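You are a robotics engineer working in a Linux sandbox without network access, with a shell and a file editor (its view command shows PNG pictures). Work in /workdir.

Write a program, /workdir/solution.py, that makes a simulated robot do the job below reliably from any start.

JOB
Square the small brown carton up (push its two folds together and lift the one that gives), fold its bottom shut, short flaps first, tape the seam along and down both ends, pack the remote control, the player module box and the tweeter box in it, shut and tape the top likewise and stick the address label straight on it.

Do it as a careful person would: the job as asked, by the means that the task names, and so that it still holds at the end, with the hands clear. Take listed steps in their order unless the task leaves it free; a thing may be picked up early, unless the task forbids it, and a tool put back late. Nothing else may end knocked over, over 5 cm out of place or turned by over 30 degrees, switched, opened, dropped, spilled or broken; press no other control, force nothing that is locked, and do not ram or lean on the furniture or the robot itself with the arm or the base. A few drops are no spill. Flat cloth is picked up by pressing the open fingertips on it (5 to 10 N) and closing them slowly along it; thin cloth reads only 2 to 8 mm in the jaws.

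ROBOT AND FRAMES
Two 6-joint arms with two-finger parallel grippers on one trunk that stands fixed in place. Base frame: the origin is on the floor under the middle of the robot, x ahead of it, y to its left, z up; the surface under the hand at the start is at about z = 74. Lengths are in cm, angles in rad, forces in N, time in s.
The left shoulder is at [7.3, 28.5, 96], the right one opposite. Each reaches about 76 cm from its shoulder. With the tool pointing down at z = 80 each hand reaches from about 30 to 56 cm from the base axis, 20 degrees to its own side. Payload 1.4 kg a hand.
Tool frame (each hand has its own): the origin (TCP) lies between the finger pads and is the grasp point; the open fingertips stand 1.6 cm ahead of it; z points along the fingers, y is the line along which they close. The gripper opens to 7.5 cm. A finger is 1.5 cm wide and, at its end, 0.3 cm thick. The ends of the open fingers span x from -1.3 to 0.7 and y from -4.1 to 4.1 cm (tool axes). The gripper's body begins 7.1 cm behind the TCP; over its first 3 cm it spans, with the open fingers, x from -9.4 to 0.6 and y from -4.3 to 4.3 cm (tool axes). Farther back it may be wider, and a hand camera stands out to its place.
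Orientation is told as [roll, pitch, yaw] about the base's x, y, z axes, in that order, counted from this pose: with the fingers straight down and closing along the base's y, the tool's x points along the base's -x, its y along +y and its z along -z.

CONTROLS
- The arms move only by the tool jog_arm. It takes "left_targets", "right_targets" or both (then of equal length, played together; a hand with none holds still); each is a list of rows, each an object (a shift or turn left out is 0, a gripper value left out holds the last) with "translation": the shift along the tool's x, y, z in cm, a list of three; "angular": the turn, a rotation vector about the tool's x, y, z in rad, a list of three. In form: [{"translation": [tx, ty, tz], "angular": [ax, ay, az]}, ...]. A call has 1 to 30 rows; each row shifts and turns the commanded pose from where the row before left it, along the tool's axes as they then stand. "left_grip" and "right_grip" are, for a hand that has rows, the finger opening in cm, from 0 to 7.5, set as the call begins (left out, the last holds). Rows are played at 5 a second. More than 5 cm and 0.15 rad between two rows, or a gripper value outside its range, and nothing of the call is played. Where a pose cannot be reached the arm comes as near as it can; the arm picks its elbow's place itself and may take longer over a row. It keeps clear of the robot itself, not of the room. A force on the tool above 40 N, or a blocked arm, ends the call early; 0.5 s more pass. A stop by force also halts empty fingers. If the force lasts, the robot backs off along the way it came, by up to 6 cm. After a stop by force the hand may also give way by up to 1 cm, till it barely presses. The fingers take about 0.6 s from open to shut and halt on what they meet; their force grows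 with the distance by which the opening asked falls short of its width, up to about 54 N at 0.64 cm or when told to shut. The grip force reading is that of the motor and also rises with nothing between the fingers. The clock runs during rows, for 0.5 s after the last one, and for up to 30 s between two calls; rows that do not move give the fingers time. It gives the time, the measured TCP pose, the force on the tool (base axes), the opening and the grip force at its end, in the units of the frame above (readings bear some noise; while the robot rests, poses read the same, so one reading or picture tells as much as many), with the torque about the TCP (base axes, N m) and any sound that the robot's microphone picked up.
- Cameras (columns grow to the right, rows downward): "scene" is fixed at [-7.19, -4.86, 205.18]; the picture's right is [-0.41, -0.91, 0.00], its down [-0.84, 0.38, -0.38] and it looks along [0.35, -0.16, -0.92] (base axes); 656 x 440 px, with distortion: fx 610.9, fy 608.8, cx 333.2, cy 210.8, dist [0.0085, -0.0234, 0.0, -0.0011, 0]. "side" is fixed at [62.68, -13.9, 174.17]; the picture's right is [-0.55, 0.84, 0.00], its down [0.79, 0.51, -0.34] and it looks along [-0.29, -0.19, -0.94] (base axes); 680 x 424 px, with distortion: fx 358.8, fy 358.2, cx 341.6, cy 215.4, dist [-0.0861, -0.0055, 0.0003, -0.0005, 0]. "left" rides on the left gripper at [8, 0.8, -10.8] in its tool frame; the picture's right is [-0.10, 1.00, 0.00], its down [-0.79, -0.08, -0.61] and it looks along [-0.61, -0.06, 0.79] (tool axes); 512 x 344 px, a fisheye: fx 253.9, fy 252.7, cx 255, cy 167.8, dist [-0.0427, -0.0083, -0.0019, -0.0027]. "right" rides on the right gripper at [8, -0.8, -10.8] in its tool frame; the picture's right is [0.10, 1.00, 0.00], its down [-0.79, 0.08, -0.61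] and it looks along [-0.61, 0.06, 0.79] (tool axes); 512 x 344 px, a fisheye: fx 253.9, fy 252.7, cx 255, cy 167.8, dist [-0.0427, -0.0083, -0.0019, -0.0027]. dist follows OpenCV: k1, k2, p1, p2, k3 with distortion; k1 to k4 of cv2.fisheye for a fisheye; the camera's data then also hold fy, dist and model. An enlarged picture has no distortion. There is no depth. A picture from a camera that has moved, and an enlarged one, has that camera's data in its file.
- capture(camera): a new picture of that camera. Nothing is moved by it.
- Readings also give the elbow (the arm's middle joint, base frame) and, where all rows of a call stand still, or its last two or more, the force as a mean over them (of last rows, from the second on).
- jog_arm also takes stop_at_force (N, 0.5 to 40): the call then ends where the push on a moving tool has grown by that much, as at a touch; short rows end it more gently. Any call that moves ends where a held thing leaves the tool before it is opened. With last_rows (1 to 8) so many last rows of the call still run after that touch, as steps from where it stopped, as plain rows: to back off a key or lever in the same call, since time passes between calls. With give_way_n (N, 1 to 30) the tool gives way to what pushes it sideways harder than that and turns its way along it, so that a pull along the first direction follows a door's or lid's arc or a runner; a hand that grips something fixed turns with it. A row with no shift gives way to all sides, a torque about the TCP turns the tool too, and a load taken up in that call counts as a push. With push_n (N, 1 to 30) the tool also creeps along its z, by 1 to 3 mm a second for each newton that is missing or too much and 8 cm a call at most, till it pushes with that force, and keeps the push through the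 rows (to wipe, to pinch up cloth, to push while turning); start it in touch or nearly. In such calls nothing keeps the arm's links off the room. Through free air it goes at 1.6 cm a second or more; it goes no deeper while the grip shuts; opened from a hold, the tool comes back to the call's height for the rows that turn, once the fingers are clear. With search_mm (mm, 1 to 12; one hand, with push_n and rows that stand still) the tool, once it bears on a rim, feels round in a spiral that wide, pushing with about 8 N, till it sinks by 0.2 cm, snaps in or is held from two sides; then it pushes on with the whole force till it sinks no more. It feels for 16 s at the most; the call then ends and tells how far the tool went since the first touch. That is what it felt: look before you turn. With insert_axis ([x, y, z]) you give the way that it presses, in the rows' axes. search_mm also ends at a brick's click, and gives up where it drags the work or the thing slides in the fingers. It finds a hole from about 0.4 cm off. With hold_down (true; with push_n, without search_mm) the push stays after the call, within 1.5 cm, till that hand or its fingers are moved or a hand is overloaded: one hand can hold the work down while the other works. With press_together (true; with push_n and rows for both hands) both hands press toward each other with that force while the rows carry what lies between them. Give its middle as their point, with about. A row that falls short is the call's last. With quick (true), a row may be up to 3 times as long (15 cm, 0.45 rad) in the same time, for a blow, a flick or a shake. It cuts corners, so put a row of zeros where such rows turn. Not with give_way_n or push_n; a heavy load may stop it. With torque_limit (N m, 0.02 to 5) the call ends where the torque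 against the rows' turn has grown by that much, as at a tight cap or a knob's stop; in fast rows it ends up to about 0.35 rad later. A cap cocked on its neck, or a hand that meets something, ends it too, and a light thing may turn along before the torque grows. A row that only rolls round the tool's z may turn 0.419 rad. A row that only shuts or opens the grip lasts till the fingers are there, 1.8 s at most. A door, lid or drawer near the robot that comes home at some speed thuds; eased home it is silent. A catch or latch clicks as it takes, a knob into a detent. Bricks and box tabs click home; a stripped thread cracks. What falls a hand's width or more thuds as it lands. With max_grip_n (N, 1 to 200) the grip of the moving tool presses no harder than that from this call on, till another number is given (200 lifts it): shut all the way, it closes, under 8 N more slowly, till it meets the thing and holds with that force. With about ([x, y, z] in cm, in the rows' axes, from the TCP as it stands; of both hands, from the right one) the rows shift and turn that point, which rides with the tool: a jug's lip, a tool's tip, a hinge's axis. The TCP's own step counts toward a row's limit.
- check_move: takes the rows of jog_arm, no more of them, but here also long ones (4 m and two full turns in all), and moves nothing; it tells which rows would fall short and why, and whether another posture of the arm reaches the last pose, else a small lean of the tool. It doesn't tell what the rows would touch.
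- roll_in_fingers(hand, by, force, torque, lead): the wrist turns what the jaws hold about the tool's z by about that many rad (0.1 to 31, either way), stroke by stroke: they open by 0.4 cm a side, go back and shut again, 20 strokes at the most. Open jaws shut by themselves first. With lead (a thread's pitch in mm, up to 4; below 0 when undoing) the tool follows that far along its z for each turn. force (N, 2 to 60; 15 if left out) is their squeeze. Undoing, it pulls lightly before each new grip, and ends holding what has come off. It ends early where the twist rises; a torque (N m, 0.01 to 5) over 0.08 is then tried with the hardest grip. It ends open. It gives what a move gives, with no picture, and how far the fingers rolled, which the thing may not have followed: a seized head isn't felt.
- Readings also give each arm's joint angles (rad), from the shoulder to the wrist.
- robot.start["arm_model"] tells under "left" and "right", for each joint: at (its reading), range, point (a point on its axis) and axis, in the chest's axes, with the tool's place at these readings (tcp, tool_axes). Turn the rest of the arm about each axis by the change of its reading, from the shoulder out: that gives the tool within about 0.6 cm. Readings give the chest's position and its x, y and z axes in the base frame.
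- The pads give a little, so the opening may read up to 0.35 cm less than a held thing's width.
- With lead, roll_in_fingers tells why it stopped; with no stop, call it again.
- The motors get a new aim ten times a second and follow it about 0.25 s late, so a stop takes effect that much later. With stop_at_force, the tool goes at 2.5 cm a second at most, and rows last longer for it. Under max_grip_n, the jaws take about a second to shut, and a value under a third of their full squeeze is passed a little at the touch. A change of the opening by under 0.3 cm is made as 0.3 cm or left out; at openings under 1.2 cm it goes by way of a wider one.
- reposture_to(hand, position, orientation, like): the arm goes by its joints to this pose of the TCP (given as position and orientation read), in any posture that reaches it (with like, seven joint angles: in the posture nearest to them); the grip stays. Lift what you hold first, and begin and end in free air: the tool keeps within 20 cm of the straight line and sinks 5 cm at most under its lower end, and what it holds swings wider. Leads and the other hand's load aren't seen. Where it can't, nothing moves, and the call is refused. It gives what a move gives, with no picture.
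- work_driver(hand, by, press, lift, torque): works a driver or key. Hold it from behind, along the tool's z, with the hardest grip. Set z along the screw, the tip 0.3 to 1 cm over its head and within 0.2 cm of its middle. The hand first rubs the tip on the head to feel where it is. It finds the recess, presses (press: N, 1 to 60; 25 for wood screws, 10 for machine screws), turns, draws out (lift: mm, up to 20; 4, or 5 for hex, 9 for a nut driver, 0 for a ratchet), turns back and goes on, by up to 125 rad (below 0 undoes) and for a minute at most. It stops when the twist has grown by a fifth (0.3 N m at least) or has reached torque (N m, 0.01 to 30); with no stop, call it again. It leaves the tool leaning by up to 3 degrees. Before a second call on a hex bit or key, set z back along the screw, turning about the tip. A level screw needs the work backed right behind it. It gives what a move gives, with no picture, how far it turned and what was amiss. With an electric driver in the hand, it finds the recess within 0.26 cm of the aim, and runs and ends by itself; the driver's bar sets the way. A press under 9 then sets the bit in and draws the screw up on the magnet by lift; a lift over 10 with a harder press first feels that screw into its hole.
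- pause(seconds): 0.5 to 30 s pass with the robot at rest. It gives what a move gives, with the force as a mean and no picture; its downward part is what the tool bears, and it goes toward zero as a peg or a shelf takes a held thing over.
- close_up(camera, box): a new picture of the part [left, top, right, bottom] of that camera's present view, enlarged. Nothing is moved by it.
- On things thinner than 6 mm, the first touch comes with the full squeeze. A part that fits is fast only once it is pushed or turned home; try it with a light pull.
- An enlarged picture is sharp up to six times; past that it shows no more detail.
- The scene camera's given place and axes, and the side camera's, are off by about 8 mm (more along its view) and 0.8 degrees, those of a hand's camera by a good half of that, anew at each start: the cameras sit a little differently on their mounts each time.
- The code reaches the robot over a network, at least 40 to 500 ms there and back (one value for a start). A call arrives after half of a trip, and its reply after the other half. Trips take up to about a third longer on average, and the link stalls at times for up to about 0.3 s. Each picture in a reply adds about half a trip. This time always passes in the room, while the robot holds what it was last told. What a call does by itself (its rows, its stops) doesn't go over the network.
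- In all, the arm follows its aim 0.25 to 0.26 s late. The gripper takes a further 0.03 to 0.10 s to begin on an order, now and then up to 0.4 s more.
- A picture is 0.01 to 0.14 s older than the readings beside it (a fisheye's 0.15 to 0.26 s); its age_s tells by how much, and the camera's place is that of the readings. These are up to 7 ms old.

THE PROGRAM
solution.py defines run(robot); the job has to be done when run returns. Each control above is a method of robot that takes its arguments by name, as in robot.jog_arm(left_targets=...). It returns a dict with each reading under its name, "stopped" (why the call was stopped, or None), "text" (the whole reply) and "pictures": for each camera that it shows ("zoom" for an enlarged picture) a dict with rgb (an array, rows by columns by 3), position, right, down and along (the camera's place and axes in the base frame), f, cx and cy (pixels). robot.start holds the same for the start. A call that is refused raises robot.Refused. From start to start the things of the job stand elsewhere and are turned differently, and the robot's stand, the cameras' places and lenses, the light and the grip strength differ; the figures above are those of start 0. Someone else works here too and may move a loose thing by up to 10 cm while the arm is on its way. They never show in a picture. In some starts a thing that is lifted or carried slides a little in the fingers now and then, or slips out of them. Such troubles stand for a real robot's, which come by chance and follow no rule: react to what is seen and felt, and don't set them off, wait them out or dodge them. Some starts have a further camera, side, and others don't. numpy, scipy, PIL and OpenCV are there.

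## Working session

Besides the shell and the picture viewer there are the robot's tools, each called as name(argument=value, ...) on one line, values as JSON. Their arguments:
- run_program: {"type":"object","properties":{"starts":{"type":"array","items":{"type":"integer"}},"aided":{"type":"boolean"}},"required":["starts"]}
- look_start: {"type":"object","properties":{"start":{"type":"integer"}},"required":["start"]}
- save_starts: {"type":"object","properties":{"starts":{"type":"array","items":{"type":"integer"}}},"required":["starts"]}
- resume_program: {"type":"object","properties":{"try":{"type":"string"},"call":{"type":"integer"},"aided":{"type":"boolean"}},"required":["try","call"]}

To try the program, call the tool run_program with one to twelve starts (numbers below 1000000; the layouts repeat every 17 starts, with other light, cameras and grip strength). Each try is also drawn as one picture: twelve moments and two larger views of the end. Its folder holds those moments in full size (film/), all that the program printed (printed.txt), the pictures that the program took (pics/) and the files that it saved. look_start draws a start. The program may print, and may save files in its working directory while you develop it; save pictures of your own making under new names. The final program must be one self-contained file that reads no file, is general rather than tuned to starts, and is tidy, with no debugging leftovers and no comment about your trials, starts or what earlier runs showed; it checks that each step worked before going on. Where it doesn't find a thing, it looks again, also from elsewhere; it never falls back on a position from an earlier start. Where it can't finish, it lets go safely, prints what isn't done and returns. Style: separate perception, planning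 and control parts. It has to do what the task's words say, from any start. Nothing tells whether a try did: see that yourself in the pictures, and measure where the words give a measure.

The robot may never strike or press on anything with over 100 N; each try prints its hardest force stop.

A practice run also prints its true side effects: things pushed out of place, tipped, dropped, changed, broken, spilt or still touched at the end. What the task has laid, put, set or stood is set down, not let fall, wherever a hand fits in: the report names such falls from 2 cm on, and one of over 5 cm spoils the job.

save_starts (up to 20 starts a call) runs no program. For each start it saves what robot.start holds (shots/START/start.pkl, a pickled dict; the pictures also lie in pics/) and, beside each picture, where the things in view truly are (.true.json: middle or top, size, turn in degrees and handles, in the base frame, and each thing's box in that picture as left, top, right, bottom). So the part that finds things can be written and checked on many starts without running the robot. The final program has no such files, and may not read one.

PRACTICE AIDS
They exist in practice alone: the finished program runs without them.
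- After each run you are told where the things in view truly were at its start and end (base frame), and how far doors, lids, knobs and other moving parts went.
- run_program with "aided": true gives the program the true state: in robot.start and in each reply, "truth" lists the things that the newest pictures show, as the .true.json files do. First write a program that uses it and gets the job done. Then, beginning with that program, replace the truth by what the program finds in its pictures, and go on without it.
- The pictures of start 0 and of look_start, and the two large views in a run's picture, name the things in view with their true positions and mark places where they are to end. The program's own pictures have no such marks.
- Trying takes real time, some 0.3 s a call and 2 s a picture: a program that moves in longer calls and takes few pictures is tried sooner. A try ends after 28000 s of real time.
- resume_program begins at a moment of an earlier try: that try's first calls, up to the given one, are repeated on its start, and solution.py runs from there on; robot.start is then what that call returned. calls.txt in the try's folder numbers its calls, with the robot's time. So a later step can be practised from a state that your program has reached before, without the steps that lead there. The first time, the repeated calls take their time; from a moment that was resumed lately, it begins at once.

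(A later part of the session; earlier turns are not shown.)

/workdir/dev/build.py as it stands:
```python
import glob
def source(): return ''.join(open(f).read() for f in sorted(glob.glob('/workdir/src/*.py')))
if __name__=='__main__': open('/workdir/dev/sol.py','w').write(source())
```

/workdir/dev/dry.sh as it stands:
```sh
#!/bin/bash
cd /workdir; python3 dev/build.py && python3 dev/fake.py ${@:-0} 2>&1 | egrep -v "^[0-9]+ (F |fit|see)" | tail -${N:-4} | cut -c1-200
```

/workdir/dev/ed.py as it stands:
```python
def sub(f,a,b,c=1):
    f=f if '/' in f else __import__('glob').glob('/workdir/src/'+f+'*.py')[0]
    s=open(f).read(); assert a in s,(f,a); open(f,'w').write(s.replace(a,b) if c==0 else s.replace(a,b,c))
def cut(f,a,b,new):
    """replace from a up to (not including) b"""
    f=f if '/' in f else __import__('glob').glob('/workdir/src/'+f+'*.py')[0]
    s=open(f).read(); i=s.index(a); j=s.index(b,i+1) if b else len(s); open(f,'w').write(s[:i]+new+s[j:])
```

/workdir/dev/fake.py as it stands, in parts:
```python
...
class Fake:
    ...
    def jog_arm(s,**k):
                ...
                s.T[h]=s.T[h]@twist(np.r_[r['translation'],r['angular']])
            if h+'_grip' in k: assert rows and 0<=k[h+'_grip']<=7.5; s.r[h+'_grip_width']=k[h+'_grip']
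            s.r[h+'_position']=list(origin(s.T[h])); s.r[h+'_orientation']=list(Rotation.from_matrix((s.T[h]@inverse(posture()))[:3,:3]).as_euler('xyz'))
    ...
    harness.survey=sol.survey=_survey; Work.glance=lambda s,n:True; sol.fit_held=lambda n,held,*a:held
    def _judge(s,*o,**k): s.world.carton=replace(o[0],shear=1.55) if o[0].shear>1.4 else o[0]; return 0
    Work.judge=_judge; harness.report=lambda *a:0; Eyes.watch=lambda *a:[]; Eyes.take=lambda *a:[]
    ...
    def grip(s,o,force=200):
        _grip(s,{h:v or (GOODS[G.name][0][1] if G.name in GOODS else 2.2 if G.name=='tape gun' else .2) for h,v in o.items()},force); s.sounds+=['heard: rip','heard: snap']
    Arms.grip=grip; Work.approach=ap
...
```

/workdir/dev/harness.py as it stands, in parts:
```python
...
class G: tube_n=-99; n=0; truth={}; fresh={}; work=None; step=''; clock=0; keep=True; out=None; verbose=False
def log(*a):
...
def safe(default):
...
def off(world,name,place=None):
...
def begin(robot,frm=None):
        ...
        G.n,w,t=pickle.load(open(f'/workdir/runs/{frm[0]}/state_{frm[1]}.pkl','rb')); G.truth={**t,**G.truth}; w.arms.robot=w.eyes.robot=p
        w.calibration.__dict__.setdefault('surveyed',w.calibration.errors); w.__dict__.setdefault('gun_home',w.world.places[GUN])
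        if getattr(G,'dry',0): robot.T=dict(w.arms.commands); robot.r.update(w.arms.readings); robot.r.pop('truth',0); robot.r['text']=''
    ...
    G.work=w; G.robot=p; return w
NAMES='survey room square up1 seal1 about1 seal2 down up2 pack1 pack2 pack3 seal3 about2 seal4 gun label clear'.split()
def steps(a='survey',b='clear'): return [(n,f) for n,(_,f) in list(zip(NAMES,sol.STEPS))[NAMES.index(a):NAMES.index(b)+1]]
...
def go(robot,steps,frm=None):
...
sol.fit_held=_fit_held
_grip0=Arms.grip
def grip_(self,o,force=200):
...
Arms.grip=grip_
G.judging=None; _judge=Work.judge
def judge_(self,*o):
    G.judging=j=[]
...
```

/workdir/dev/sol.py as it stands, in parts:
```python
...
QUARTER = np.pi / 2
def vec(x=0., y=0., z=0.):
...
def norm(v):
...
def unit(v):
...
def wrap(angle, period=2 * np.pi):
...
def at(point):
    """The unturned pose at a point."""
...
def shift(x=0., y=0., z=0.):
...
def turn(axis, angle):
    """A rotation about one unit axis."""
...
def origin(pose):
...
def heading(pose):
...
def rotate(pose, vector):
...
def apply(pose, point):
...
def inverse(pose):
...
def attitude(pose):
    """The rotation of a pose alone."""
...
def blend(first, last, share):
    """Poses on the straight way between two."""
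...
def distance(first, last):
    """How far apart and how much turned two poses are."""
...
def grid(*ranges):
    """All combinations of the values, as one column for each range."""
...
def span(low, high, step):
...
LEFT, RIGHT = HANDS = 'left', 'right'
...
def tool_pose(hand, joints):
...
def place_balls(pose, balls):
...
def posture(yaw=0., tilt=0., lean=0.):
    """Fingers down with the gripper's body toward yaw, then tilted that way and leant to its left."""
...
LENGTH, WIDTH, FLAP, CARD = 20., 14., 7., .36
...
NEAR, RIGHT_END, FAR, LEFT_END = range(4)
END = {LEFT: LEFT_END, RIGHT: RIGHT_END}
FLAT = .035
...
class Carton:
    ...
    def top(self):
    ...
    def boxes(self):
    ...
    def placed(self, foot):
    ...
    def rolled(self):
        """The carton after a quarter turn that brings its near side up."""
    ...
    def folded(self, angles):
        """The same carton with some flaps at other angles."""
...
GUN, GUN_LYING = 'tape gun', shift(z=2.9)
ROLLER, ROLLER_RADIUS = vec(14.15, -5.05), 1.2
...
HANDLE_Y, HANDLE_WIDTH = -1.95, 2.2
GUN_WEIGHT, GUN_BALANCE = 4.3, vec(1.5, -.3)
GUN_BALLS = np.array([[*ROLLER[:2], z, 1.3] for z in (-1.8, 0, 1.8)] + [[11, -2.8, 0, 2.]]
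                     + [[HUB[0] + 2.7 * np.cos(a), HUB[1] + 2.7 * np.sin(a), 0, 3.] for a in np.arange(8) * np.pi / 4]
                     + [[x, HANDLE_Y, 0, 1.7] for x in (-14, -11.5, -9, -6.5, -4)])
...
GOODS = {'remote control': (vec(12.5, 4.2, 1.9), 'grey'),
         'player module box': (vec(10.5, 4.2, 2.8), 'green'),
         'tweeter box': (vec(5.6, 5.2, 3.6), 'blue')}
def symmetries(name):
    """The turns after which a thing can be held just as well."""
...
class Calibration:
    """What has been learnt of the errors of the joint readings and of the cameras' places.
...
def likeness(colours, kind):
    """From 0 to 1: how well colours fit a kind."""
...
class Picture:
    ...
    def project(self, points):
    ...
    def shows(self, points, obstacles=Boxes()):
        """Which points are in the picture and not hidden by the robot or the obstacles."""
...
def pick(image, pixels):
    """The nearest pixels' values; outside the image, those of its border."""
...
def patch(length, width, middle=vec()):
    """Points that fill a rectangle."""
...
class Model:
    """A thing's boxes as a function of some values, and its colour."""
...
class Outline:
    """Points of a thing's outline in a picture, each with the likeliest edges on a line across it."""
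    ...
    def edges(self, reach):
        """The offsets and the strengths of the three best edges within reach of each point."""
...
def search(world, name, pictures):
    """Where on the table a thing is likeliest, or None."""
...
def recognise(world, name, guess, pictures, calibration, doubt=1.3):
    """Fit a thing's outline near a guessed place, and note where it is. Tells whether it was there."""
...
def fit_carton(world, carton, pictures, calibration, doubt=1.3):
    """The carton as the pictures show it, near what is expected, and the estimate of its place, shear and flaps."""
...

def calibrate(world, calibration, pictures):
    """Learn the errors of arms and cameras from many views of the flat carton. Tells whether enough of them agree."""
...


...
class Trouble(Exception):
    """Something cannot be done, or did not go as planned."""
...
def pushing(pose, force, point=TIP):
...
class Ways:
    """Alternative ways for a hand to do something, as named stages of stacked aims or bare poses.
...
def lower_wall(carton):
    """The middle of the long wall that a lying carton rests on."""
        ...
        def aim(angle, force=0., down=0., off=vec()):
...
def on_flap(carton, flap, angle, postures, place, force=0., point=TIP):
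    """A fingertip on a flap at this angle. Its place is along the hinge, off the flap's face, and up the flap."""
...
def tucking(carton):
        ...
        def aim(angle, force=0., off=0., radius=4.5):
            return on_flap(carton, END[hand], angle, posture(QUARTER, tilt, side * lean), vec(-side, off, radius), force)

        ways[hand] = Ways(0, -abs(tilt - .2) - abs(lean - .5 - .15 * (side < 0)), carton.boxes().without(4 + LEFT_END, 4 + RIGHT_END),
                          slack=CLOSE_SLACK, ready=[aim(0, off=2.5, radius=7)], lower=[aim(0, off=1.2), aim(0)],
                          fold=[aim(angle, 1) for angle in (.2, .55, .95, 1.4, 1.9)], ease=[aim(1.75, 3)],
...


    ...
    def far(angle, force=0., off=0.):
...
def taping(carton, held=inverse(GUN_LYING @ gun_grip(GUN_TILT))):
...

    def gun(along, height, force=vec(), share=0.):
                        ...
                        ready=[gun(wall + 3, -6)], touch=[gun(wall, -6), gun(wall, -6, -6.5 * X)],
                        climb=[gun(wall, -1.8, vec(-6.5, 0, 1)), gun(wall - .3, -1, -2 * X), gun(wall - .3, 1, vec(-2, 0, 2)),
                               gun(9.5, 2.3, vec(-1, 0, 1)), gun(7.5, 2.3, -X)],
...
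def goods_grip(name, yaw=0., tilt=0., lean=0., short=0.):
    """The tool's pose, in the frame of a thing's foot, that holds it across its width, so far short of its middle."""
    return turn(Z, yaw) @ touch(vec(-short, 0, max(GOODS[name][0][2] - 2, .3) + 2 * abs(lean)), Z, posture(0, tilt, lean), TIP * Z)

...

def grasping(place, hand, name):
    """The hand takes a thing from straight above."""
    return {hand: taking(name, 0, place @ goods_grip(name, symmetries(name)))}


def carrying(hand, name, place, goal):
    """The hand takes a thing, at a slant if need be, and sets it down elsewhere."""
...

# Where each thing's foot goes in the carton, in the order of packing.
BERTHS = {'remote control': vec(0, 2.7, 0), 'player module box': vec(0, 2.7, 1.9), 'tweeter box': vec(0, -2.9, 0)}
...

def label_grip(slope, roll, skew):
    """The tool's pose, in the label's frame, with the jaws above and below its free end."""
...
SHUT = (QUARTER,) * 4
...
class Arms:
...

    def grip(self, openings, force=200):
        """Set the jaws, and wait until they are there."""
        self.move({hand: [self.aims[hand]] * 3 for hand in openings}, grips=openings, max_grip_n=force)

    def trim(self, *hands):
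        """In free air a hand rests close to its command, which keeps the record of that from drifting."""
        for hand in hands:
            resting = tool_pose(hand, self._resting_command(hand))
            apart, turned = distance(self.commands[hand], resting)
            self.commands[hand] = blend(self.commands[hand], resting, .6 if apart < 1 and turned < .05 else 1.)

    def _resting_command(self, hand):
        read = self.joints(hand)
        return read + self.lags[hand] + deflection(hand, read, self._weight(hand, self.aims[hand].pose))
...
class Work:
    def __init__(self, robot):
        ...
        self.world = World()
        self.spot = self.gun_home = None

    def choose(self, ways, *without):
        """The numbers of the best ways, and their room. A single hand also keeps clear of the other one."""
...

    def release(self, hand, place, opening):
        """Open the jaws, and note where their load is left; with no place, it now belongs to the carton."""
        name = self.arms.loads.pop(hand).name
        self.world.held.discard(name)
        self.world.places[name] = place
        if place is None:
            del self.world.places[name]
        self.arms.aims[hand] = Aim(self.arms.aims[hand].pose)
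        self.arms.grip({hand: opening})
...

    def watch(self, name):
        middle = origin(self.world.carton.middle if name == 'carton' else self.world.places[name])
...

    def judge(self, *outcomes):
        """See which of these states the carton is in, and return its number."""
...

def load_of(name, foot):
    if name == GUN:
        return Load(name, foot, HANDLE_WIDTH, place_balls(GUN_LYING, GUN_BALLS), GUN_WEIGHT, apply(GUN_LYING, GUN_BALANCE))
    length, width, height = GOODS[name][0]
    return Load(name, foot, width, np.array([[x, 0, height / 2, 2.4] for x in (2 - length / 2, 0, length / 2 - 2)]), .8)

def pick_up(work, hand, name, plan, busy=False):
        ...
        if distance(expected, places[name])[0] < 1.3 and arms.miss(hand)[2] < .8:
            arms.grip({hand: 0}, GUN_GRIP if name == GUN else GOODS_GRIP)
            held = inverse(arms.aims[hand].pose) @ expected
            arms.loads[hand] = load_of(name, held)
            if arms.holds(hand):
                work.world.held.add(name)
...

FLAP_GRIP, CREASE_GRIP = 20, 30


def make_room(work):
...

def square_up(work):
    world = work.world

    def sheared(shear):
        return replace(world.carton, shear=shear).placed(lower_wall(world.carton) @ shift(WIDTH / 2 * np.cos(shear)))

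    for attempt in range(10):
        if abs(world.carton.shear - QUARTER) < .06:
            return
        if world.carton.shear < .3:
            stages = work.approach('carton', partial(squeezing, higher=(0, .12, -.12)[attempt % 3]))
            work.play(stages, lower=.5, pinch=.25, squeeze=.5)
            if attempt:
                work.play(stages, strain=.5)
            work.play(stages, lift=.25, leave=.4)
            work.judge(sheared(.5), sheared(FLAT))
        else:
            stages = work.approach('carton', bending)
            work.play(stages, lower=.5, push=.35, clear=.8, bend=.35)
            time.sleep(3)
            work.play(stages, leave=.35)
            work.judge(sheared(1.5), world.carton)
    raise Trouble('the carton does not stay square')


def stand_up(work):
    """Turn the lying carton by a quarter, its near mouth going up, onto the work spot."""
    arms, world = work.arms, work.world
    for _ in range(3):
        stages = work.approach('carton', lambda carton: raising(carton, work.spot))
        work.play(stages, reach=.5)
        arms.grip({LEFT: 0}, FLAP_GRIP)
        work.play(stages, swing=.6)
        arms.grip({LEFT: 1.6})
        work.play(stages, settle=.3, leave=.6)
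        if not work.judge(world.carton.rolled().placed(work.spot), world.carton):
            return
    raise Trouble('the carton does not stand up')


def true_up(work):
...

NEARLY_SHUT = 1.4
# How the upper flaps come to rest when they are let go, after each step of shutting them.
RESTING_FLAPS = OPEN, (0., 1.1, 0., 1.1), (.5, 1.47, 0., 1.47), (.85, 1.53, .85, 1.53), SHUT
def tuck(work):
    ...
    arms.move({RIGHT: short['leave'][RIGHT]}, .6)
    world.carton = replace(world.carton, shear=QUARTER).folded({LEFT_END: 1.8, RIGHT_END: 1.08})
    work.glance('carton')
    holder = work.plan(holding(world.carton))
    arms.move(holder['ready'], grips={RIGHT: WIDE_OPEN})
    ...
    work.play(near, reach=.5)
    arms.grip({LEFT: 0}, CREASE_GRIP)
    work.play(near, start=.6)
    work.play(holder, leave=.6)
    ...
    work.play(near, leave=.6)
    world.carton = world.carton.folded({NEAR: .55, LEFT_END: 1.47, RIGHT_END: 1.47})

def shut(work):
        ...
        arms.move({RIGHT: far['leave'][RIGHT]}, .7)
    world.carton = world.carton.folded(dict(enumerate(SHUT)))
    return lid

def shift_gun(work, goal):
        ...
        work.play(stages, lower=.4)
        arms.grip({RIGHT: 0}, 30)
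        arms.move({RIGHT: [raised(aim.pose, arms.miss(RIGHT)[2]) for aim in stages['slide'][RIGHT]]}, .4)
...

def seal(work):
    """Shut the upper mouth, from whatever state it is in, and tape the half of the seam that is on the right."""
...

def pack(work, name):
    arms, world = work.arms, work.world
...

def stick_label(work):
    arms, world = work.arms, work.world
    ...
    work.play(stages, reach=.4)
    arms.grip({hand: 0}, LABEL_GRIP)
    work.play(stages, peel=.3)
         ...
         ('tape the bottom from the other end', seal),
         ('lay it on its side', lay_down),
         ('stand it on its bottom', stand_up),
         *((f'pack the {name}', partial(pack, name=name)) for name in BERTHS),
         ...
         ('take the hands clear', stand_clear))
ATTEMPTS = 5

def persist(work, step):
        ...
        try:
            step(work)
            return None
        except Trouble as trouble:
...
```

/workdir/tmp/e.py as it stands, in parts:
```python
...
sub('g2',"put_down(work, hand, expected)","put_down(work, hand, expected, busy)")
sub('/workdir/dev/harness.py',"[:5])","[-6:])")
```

```bash
cd /workdir
python3 - <<'E'
import sys; sys.path.insert(0,'dev')
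from ed import *
# perception
sub('c5',"def calibrate(",'''def read_flaps(world, pictures):
    """The carton with its upper flaps at the angles that the pictures bear out best; if in doubt, the expected ones."""
    carton, obstacles, angles = world.carton, world.obstacles('carton'), QUARTER - span(0, 1.9, .1)

    def evidence(boxes):
        outlines = [Outline(picture, Model(None, 'card', 1.), boxes, obstacles) for picture in pictures]
        return sum(((strengths * np.exp(-offsets ** 2 / 12)).max(1) - .25).sum()
                   for offsets, strengths in (outline.edges(6) for outline in outlines if len(outline.pixels) > 4))

    for flap in (NEAR, FAR, RIGHT_END, LEFT_END):
        trials = np.r_[carton.flaps[flap], angles]
        scores = [evidence(carton.folded({flap: angle}).boxes()) for angle in trials] - 2 * (trials != trials[0])
        carton = carton.folded({flap: trials[np.argmax(scores - np.minimum(30 * abs(trials - trials[0]), 12))]})
    return carton


def shows_tape(carton, pictures):
    """Whether tape runs up the right end wall and along the seam past its middle. It is redder than the card beside it."""
    wall = carton.top @ shift(LENGTH / 2 + CARD) @ turn(Y, QUARTER)

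    def contrast(picture, spot):
        strips = [apply(spot, vec(*grid([-.5, 0, .5], np.outer([-1, 1], aside).ravel()), .1)) for aside in ([.7, 1.3], [3.4, 4])]
        shown = [picture.shows(points, carton.boxes()) for points in strips]
        if min(map(sum, shown)) < 6 or unit(apply(inverse(spot), origin(picture.pose)))[2] < .2:
            return 0
        middle, beside = (pick(picture.colours, picture.project(points[some])) @ [1, -2, 0] for points, some in zip(strips, shown))
        return np.median(middle) - np.median(beside)

    return min(max(contrast(picture, spot) for picture in pictures)
               for spot in [*wall @ shift([3.9, 1.6]), *carton.top @ shift([8.8, 5.9, 3, 0])]) > .055


def shows_packed(carton, name, pictures):
    """Whether a good part of a thing's colour shows inside the open carton."""
    points = apply(carton.foot, patch(LENGTH - 1, WIDTH - 1, 3 * Z))
    return any(likeness(pick(picture.colours, picture.project(points[picture.shows(points, carton.boxes())])), GOODS[name][1]).sum() > 36
               for picture in pictures)


def calibrate(''')
# control
cut('e_',"    def grip(self","    def trim",'''    def grip(self, openings, force=200):
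        """Set the jaws, and wait until they are there or press on something."""
        still = {hand: [self.aims[hand]] * 3 for hand in openings}
        self.move(still, grips=openings, max_grip_n=force)
        for _ in range(3):
            if any(self.opening(hand) > opening + .15 and self.readings[hand + '_grip_force'] < 10 > 99 * opening
                   for hand, opening in openings.items()):
                self.move(still)

''')
cut('e_',"    def grip(self","    def trim",'''    def grip(self, openings, force=200):
        """Set the jaws, and wait until they are there."""
        self.move({hand: [self.aims[hand]] * 3 for hand in openings}, grips=openings, max_grip_n=force)

    def shut(self, force, *hands):
        """Shut the jaws until they press, and return the least opening that is left."""
        self.grip(dict.fromkeys(hands, 0), force)
        for _ in range(3):
            if any(self.readings[hand + '_grip_force'] < 9 and self.opening(hand) > .12 for hand in hands):
                self.move({hand: [self.aims[hand]] * 2 for hand in hands})
        return min(map(self.opening, hands))

''')
# plans
cut('d2',"def grasping(","def carrying",'''def packing_grip(name, yaw=0.):
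    """A grip near one end and with the camera raised, in which the hand fits into the carton."""
    return goods_grip(name, yaw, -.3, short=max(GOODS[name][0][0] / 2 - 3.5, 0))


def grasping(place, hand, name):
    """The hand takes a thing to pack it."""
    return {hand: taking(name, 0, place @ packing_grip(name, symmetries(name)))}


''')
cut('d2',"# Where each thing's foot","def label_grip",'''# How far across the carton and how high in it each thing goes, in the order of packing.
BERTHS = {'remote control': vec(0, 2.65, 0), 'player module box': vec(0, -2.65, 0), 'tweeter box': vec(0, 2.3, 1.9)}


def stowing(carton, hand, name):
    """The hand lowers a thing into the open carton. Once its body is past the one short flap, it makes way for the camera."""
    grip = packing_grip(name)

    def inside(along, height):
        return carton.foot @ at(BERTHS[name] + 2 * CARD * Z) @ turn(Z, [0, np.pi]) @ shift(along - grip[0, 3], 0, height) @ grip

    above, berth = inside(-4.5, 19 - BERTHS[name][2]), inside(-3.2, 0)
    return {hand: Ways(GOODS[name][0][1], 0, ready=[above], lower=[inside(-4.5, 4), inside(-3.2, 2), pushing(berth, -1.5 * Z)],
                       leave=[inside(-3.2, 2), inside(-4.5, 4), above])}


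''')
sub('d2',"max(GOODS[name][0][2] - 2, .3) + 2 * abs(lean)","max(GOODS[name][0][2] - 1.9, .2) + 2 * abs(lean)")
sub('d3',"goods_grip(name, symmetries(name))","packing_grip(name, symmetries(name))")
cut('d2',"                        climb=[gun(wall, -1.8","                        roll=",'''                        climb=[gun(wall, -1.5, vec(-6.5, 0, 1)), gun(wall - .3, -1, -2 * X), gun(wall - .3, 1, vec(-1.5, 0, 2)),
                               gun(10, 2.3, Z), gun(8.8, 2.3)],
                        press=[gun(8.8, ROLLER_RADIUS, vec(-.5, 0, -11)), gun(4, ROLLER_RADIUS, down)],
''')
sub('d2','''            return on_flap(carton, END[hand], angle, posture(QUARTER, tilt, side * lean), vec(-side, off, radius), force)
''','''            angle = max(angle, min(carton.flaps[END[hand]], 1.05))
            return on_flap(carton, END[hand], angle, posture(QUARTER, tilt, side * lean), vec(-side, off, radius), force)
''')
sub('d2',"ready=[aim(0, off=2.5, radius=7)], lower=[aim(0, off=1.2), aim(0)]","ready=[aim(-.3, off=2.5, radius=7)], lower=[aim(-.3, off=1.2), aim(-.3)]")
# work
sub('f_',"        self.spot = self.gun_home = None\n","        self.spot = self.gun_home = None\n        self.outcomes = []\n")
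sub('f_',"    def watch(self, name):",'''    def peer(self, target, direction):
        """Pictures of a point, with the right hand's camera in this direction from it."""
        def liking(joints):
            return 15 * unit(apply(tool_pose(RIGHT, joints), Calibration.LENS) - target) @ unit(direction)

        self.travel({RIGHT: self.view(RIGHT, target, 30, liking)})
        return self.eyes.watch(target, 25)

    def watch(self, name):''')
cut('f_',"    def judge(",None,'''    def foresee(self, *outcomes):
        """Note the states in which the next moves may leave the carton, the intended one first."""
        self.outcomes = outcomes

    def judge(self):
        """See which of the foreseen states the carton is in, and return the pictures that show it."""
        world, outcomes = self.world, self.outcomes or [self.world.carton]
        world.carton, target = outcomes[0], origin(outcomes[0].middle)
        pictures = self.eyes.watch(target, 25)
        for attempt, doubt in enumerate((1.5, 3, 3, 3)):
            if attempt == 2:
                pictures = self.look_around(dict.fromkeys(HANDS, target))
            if attempt == 3 and (guess := search(world, 'carton', pictures)) is not None:
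                outcomes = [outcome.placed(at(origin(guess)) @ attitude(outcome.foot)) for outcome in outcomes]
            carton, estimate = max((fit_carton(world, outcome, pictures, self.calibration, doubt) for outcome in outcomes),
                                   key=lambda found: found[1].support)
            if estimate.support > .45 - .02 * attempt:
                world.carton, self.outcomes = carton, []
                recognise(world, 'carton', carton.foot, pictures, self.calibration, .5)
                return pictures
        raise Trouble('the carton is not as expected')

    def check_flaps(self, angles):
        """See that the carton is in its place, with these flaps folded about so far."""
        world = self.world
        world.carton, pictures = world.carton.folded(angles), self.watch('carton')
        if recognise(world, 'carton', world.carton.foot, pictures, self.calibration):
            seen = read_flaps(world, pictures)
            if any(seen.flaps[flap] < min(angle, QUARTER) - .3 for flap, angle in angles.items()):
                world.carton = seen
                raise Trouble('a flap does not fold')
''')
# carton steps
cut('g3',"def square_up(",None,'''def square_up(work):
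    world = work.world

    def sheared(shear):
        return replace(world.carton, shear=shear).placed(lower_wall(world.carton) @ shift(WIDTH / 2 * np.cos(shear)))

    for attempt in range(10):
        if abs(world.carton.shear - QUARTER) < .06:
            return
        if world.carton.shear < .3:
            stages = work.approach('carton', partial(squeezing, higher=(0, .12, -.12)[attempt % 3]))
            work.foresee(sheared(.5), sheared(FLAT))
            work.play(stages, lower=.5, pinch=.25, squeeze=.5)
            if attempt:
                work.play(stages, strain=.5)
            work.play(stages, lift=.25, leave=.4)
        else:
            stages = work.approach('carton', bending)
            work.foresee(sheared(1.5), sheared(1), world.carton)
            work.play(stages, lower=.5, push=.35, clear=.8, bend=.35)
            time.sleep(3)
            work.play(stages, leave=.35)
        work.judge()
    raise Trouble('the carton does not stay square')


def pinch_flaps(work, force, *hands):
    if not .15 < work.arms.shut(force, *hands) < 1:
        raise Trouble('the jaws miss a flap')


def raise_up(work):
    """Turn the lying carton by a quarter onto the work spot."""
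    stages = work.approach('carton', partial(raising, goal=work.spot))
    work.foresee(work.world.carton.rolled().placed(work.spot), work.world.carton)
    work.play(stages, reach=.5)
    pinch_flaps(work, FLAP_GRIP, LEFT)
    work.play(stages, swing=.6)
    work.arms.grip({LEFT: 1.6})
    work.play(stages, settle=.3, leave=.6)
    work.judge()


def lay_down(work):
    """Turn the upright carton by a quarter."""
    goal = work.spot @ LAID_DOWN
    stages = work.approach('carton', partial(tipping, goal=goal))
    work.foresee(work.world.carton.rolled().placed(goal), work.world.carton)
    work.play(stages, pinch=.3, swing=.5, lower=.3, leave=.4)
    work.judge()


def stand_up(work):
    """Turn the carton by quarters, its near side going up, until it stands with an open mouth on top."""
    world = work.world
    for _ in range(6):
        if not world.carton.upright:
            raise_up(work)
        elif world.carton.flaps[NEAR] > NEARLY_SHUT:
            lay_down(work)
        else:
            return
    raise Trouble('the carton does not stand up')


def true_up(work):
    """Make the upright tube square again, since handling lets it spring back."""
    world = work.world
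    for _ in range(3):
        stages = work.approach('carton', partial(truing, goal=work.spot))
        work.foresee(replace(world.carton, shear=QUARTER).placed(work.spot), world.carton)
        work.play(stages, lower=.6)
        pinch_flaps(work, FLAP_GRIP, *HANDS)
        work.play(stages, twist=.3)
        work.arms.grip(dict.fromkeys(HANDS, 3))
        work.play(stages, leave=.7)
        work.judge()
        if abs(world.carton.shear - QUARTER) < .07:
            return
    raise Trouble('the carton does not stand square')


def slide(work, goal, quarters=0):
    stages, carton = work.approach('carton', partial(sliding, goal=goal, quarters=quarters)), work.world.carton
    work.foresee(*map(carton.placed, blend(carton.foot, goal, [1, .67, .33, 0])))
    work.play(stages, pinch=.4, slide=.45, leave=.6)
    work.judge()


def centre(work):
    """Slide the upright carton back onto the work spot, if it has strayed."""
    apart, turned = distance(work.world.carton.foot, work.spot)
    if apart > 2.5 or turned > .12:
        slide(work, work.spot)


def turn_about(work):
    """Turn the shut carton end for end, in strokes."""
    world = work.world
    for _ in range(7):
        turned = wrap(world.carton.yaw - heading(work.spot) - QUARTER) + QUARTER
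        strokes = [stroke for stroke in HALF_TURN if stroke[0] > turned + .3]
        if not strokes:
            world.carton = replace(world.carton, yaw=wrap(world.carton.yaw + np.pi))
            return
        slide(work, work.spot @ turn(Z, strokes[0][0]), strokes[0][1])
    raise Trouble('the carton does not turn')
''')
sub('g3',"FLAP_GRIP, CREASE_GRIP = 20, 30\n","FLAP_GRIP, CREASE_GRIP = 20, 30\nNEARLY_SHUT = 1.3\n")
sub('g4',"NEARLY_SHUT = 1.4\n","")
sub('g4','''    world.carton = replace(world.carton, shear=QUARTER).folded({LEFT_END: 1.8, RIGHT_END: 1.08})
    work.glance('carton')
''','''    world.carton = replace(world.carton, shear=QUARTER)
    work.check_flaps({LEFT_END: 1.8, RIGHT_END: 1.08})
''')
sub('g4',"    arms.grip({LEFT: 0}, CREASE_GRIP)\n","    pinch_flaps(work, CREASE_GRIP, LEFT)\n")
sub('g4',"    world.carton = world.carton.folded({NEAR: .55, LEFT_END: 1.47, RIGHT_END: 1.47})","    work.check_flaps({NEAR: .52, LEFT_END: 1.47, RIGHT_END: 1.47})")
sub('g4',"    world.carton = world.carton.folded(dict(enumerate(SHUT)))\n","    work.check_flaps(dict(enumerate(SHUT)))\n")
sub('g4',"        arms.grip({RIGHT: 0}, 30)","        arms.shut(30, RIGHT)")
cut('g4',"def seal(",None,'''def is_taped(work):
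    world = work.world
    if min(world.carton.flaps[:4:2]) < NEARLY_SHUT:
        return False
    world.carton = world.carton.folded(dict(enumerate(SHUT)))
    pictures = work.peer(apply(world.carton.top, 7 * X), rotate(world.carton.foot, X + Z))
    work.sight('carton', pictures)
    return shows_tape(world.carton, pictures)


def seal(work):
    """Shut the upper mouth, from whatever state it is in, and tape the half of the seam that is on the right."""
    world = work.world
    for _ in range(4):
        work.foresee(world.carton, *(world.carton.folded(dict(enumerate(flaps))) for flaps in RESTING_FLAPS))
        world.carton = read_flaps(world, work.judge())
        if is_taped(work):
            return
        if max(world.carton.flaps[:4]) < .3 and min(world.carton.flaps[4:]) < NEARLY_SHUT:
            true_up(work)
        else:
            centre(work)
        ready_gun(work)
        if world.carton.flaps[NEAR] < .3:
            tuck(work)
        lay_strip(work, shut(work))
    raise Trouble('the tape does not stick all along')
''')
# things
sub('g2','''def load_of(name, foot):
    if name == GUN:
        return Load(name, foot, HANDLE_WIDTH, place_balls(GUN_LYING, GUN_BALLS), GUN_WEIGHT, apply(GUN_LYING, GUN_BALANCE))
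    length, width, height = GOODS[name][0]
''','''def load_of(name, foot, opening):
    """A thing as a load in jaws so far open. A box that has tumbled may be held by other faces than usual."""
    if name == GUN:
        return Load(name, foot, HANDLE_WIDTH, place_balls(GUN_LYING, GUN_BALLS), GUN_WEIGHT, apply(GUN_LYING, GUN_BALANCE))
    length, _, height = size = GOODS[name][0]
    width = size[np.argmin(abs(size - opening))]
''')
sub('g2','''            arms.grip({hand: 0}, GUN_GRIP if name == GUN else GOODS_GRIP)
            held = inverse(arms.aims[hand].pose) @ expected
            arms.loads[hand] = load_of(name, held)
''','''            held = inverse(arms.aims[hand].pose) @ expected
            arms.loads[hand] = load_of(name, held, arms.shut(GUN_GRIP if name == GUN else GOODS_GRIP, hand))
''')
cut('g5',"def pack(","def stick_label",'''def is_packed(work, name):
    pictures = work.peer(origin(work.world.carton.middle), Z)
    work.sight('carton', pictures)
    return shows_packed(work.world.carton, name, pictures)


def pack(work, name):
    arms, world = work.arms, work.world
    world.carton = read_flaps(world, work.judge())
    if not work.glance(name) and is_packed(work, name):
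        del world.places[name]
        return
    centre(work)
    work.look(name)
    stows = {hand: work.room(stowing(world.carton, hand, name), 'carton') for hand in HANDS}
    grasps = {hand: work.room(grasping(world.places[name], hand, name), name) for hand in HANDS}
    hand = max(HANDS, key=lambda hand: (min(stows[hand], .5), grasps[hand]))
    if grasps[hand] < .3:
        set_aside(work, name, taker=hand)
    pick_up(work, hand, name, partial(grasping, hand=hand, name=name))
    held = arms.loads[hand].pose
    stages = work.approach('carton', partial(stowing, hand=hand, name=name))
    if has_slid(held, work.regard(hand).pose):
        raise Trouble(f'the {name} slides in the fingers')
    work.play(stages, lower=.35)
    if not arms.holds(hand) or arms.miss(hand)[2] > 3.5:
        raise Trouble(f'the {name} does not go into the carton')
    work.release(hand, world.carton.foot, arms.opening(hand) + .9)
    work.play(stages, leave=.5)
    if not is_packed(work, name):
        raise Trouble(f'the {name} does not show in the carton')
    del world.places[name]


''')
sub('g5',"arms.grip({hand: 0}, LABEL_GRIP)","arms.shut(LABEL_GRIP, hand)")
cut('f_',"    def release(","        self.arms.aims[hand] = Aim",'''    def release(self, hand, place, opening):
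        """Open the jaws, and note where their load is left."""
        name = self.arms.loads.pop(hand).name
        self.world.held.discard(name)
        self.world.places[name] = place
''')
sub('h_',"""         ('lay it on its side', lay_down),
         ('stand it on its bottom', stand_up),""","""         ('stand it on its bottom', stand_up),""")
sub('h_',"ATTEMPTS = 5","ATTEMPTS = 7")
sub('h_',"""        try:
            step(work)""","""        try:
            if work.outcomes:
                work.judge()
            step(work)""")
# harness
H='/workdir/dev/harness.py'
sub(H,"seal2 down up2","seal2 up2")
sub(H,"w.__dict__.setdefault('gun_home',w.world.places[GUN])","w.__dict__.setdefault('gun_home',w.world.places[GUN]); w.__dict__.setdefault('outcomes',[])")
cut(H,"_grip0=Arms.grip","G.judging=None;",'''_shut0=Arms.shut
def shut_(self,force,*o):
    r=_shut0(self,force,*o)
    if 'width' in G.show: log('width',*[self.opening(h) for h in o],*[self.readings.get(h+'_grip_force') for h in o])
    return r
Arms.shut=shut_
''')
cut(H,"def judge_(","_bp=",'''def judge_(self):
    G.judging=j=[]; k=len(self.outcomes) or 1
    try: return _judge(self)
    finally:
        G.judging=None; e=off(self.world,'carton')
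        if j and (len(j)>k+1 or j[0]<max(j[:-1])-.03 or max(j)<.47 or norm(e[:2])>.7 or abs(e[2])>2.5 or 'judge' in G.show): log('judge',*j,e)
Work.judge=judge_
from data import true_carton
np.set_printoptions(precision=1,suppress=True,linewidth=250)
_rf=sol.read_flaps
def rf_(world,pictures):
    c=_rf(world,pictures)
    t=safe(c)(true_carton)(G.fresh,c.yaw) if G.n-G.tube_n<1 else c
    if 'flaps' in G.show or max(abs(np.minimum(c.flaps[:4],1.57)-np.minimum(t.flaps[:4],1.57)))>.25 or max(abs(np.subtract(c.flaps,world.carton.flaps)))>.25: log('flaps',DEG(c.flaps[:4]).round(),'true',DEG(t.flaps[:4]).round())
    return c
sol.read_flaps=rf_
def spy(name):
    f=getattr(sol,name)
    def g(*a):
        r=f(*a); pickle.dump((G.n,name,[x for x in a[:-1]],[p.n for p in a[-1]],[p.pose for p in a[-1]],G.work.calibration,r),open('checks.pkl','ab'))
        if name in G.show: log(name,r)
        return r
    setattr(sol,name,g)
spy('shows_tape'); spy('shows_packed')
''')
F='/workdir/dev/fake.py'
sub(F,"    def _judge(s,*o,**k): s.world.carton=replace(o[0],shear=1.55) if o[0].shear>1.4 else o[0]; return 0","""    def _judge(s): o=s.outcomes or [s.world.carton]; s.world.carton=replace(o[0],shear=1.55) if o[0].shear>1.4 else o[0]; s.outcomes=[]; return []
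    sol.read_flaps=lambda w,p:w.carton; sol.recognise=lambda *a:True; sol.shows_packed=lambda *a:True; _ls=sol.lay_strip
    def ls(*a): _ls(*a); G.taped=G.step
    sol.lay_strip=ls; G.taped=''; sol.shows_tape=lambda *a:G.taped==G.step""")
sub(F,"s.r[h+'_grip_width']=k[h+'_grip']","s.r[h+'_grip_width']=k[h+'_grip']; s.r[h+'_grip_force']=12")
E
grep -n "sounds" src/*.py; cat > solution.py <<'E'
import sys; sys.path.insert(0,'/workdir/dev')
from harness import *
def run(robot): go(robot,steps())
E
cat dev/all.sh; N=40 dev/dry.sh 13
```

```text
src/e_control.py:37:        self.sounds = []
src/e_control.py:184:            self.sounds += [line for line in self.readings['text'].splitlines() if line.startswith('heard')]
#!/bin/bash
cd /workdir; python3 dev/build.py
(python3 dev/fake.py 0 1 2 3 4 5 6 7 > tmp/all_a.txt 2>&1 &  python3 dev/fake.py 8 9 10 11 12 13 14 15 16 > tmp/all_b.txt 2>&1; wait)
cat tmp/all_a.txt tmp/all_b.txt | egrep "${1:-FAIL|TROUB|^--|== end|Err|tight|siding}" | sed -E 's/^[0-9]+ //; s/tight //; s/carto //' | cut -c1-130 | uniq | tr '\n' ';' | sed 's/;--/\n/g'
-- 13
0 == survey t=0 cpu=1
0 == room t=0 cpu=1
0 siding remo l [49 -3] [54 18] 0s
12 == square t=28 cpu=7
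24 == up1 t=59 cpu=7
31 == seal1 t=79 cpu=7
94 == about1 t=235 cpu=8
107 == seal2 t=281 cpu=9
132 == up2 t=371 cpu=10
144 == pack1 t=406 cpu=10
144 siding remo r [54 18] [41 -36] 1s
163 == pack2 t=458 cpu=13
163 siding play r [55 7] [43 -36] 0s
181 == pack3 t=507 cpu=13
181 siding twee l [67 10] [43 6] 0s
201 == seal3 t=564 cpu=15
258 == about2 t=703 cpu=16
271 == seal4 t=749 cpu=16
296 == gun t=836 cpu=17
296 == label t=836 cpu=17
314 == clear t=881 cpu=17
315 == end t=882 cpu=17
```

```bash
cd /workdir; python3 - <<'E'
import sys; sys.path.insert(0,'dev')
from ed import *
sub('f_',"""                world.carton, self.outcomes = carton, []
                recognise(world, 'carton', carton.foot, pictures, self.calibration, .5)
""","""                world.carton, self.calibration.errors, self.outcomes = carton, estimate.errors, []
""")
sub('e_',"        self.sounds = []\n","")
sub('e_',"            self.sounds += [line for line in self.readings['text'].splitlines() if line.startswith('heard')]\n","")
sub('/workdir/dev/fake.py',"; s.sounds+=['heard: rip','heard: snap']","")
sub('/workdir/dev/harness.py',"len(j)>k+1 or j[0]<max(j[:-1])-.03","len(j)>k or j[0]<max(j)-.03")
E
dev/all.sh
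```

```text
-- 0;siding twee l [41 -7] [48 9] 0s;siding play l [52 -10] [60 6] 0s;siding remo r [53 -27] [66 -24] 0s;siding remo r [66 -24] [43 -38] 0s;siding play l [60 6] [25 -20] 0s;TROUBLE there is no clear way for the hands pack:2633 set_aside:2325 put_down:2314 go_to:2094 travel:2134;siding play l [60 6] [25 -20] 0s;siding twee r [48 9] [45 -36] 0s;== end t=958 cpu=17
 1;siding twee r [55 -5] [33 -42] 0s;siding remo r [50 -16] [24 -48] 0s;siding play l [52 10] [47 4] 0s;== end t=848 cpu=37
 2;siding remo l [49 15] [45 24] 0s;siding remo l [45 24] [41 10] 0s;siding play l [39 40] [41 10] 0s;siding twee l [31 22] [39 8] 0s;== end t=887 cpu=54
 3;siding twee l [38 -11] [39 0] 0s;siding play r [52 -24] [63 -3] 0s;siding remo l [50 -2] [47 4] 1s;siding play r [63 -3] [41 -46] 0s;== end t=920 cpu=72
 4;siding remo l [50 3] [45 4] 0s;siding play l [59 8] [25 -10] 0s;siding twee r [36 -1] [35 -2] 0s;== end t=850 cpu=88
 5;siding twee l [52 7] [51 27] 1s;siding remo l [48 -2] [60 18] 1s;siding remo l [60 18] [27 -4] 0s;pack1 lower -0.45;siding play l [47 18] [25 -6] 0s;pack2 lower -1.25;siding twee l [51 27] [27 -4] 0s;pack3 lower -0.50;== end t=941 cpu=123
 6;siding remo r [56 -10] [63 3] 0s;siding remo r [63 3] [43 -44] 0s;siding play l [52 -1] [47 -4] 1s;siding twee l [70 -6] [39 -4] 0s;== end t=918 cpu=137
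 7;siding twee l [33 -6] [45 18] 1s;siding remo r [48 -17] [24 -54] 0s;siding play l [49 8] [37 4] 0s;siding twee l [45 18] [41 10] 0s;== end t=892 cpu=163
 8;siding play l [32 -6] [33 0] 0s;siding twee l [48 -6] [51 6] 0s;siding remo l [42 7] [39 8] 0s;siding twee l [51 6] [41 10] 0s;== end t=845 cpu=27
 9;siding remo l [40 22] [41 10] 0s;siding play l [24 26] [41 10] 0s;siding twee l [32 34] [39 8] 1s;== end t=865 cpu=46
 10;siding remo l [38 -3] [54 18] 0s;siding remo l [54 18] [25 -12] 0s;siding play l [42 12] [43 6] 0s;siding twee l [58 5] [39 8] 0s;== end t=915 cpu=63
 11;siding play l [40 -0] [45 12] 0s;siding remo r [56 -10] [63 -21] 0s;siding remo r [63 -21] [39 -38] 0s;siding play l [45 12] [45 4] 0s;siding twee l [56 10] [39 6] 0s;== end t=897 cpu=82
 12;siding remo l [46 34] [39 8] 0s;siding play l [36 23] [41 10] 0s;siding twee l [35 36] [39 8] 0s;== end t=878 cpu=99
 13;siding remo l [49 -3] [54 18] 0s;siding remo r [54 18] [41 -36] 1s;siding play r [55 7] [43 -36] 0s;siding twee l [67 10] [43 6] 0s;== end t=882 cpu=115
 14;siding remo r [45 -6] [24 -54] 0s;siding twee r [56 -20] [30 -51] 0s;siding play l [53 7] [49 2] 1s;label label reach -1.16;== end t=913 cpu=131
 15;siding play l [30 -4] [42 9] 0s;siding twee r [42 -5] [51 -30] 0s;siding remo r [37 -14] [54 -42] 1s;square lift -0.18;up1 settle -0.26;up2 lower 0.13;up2 settle -0.02;siding remo r [54 -42] [33 2] 0s;siding twee r [51 -30] [47 -28] 0s;== end t=894 cpu=151
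 16;siding remo l [40 -2] [48 21] 0s;siding twee l [48 1] [21 -6] 1s;siding remo l [48 21] [39 6] 0s;siding play l [54 10] [41 10] 0s;siding twee l [21 -6] [27 -4] 0s;== end t=938 cpu=171;
```

```bash
cd /workdir; cat > solution.py <<'E'
import sys; sys.path.insert(0,'/workdir/dev')
from harness import *
G.abort=True; G.patience=3; G.snap=('label.peel','label.lay','label.press','label.leave')
def run(robot): go(robot,steps())
E
dev/dry.sh 2
```

```text
303 == gun t=823 cpu=16
309 == label t=838 cpu=16
327 == clear t=885 cpu=17
328 == end t=887 cpu=17
```

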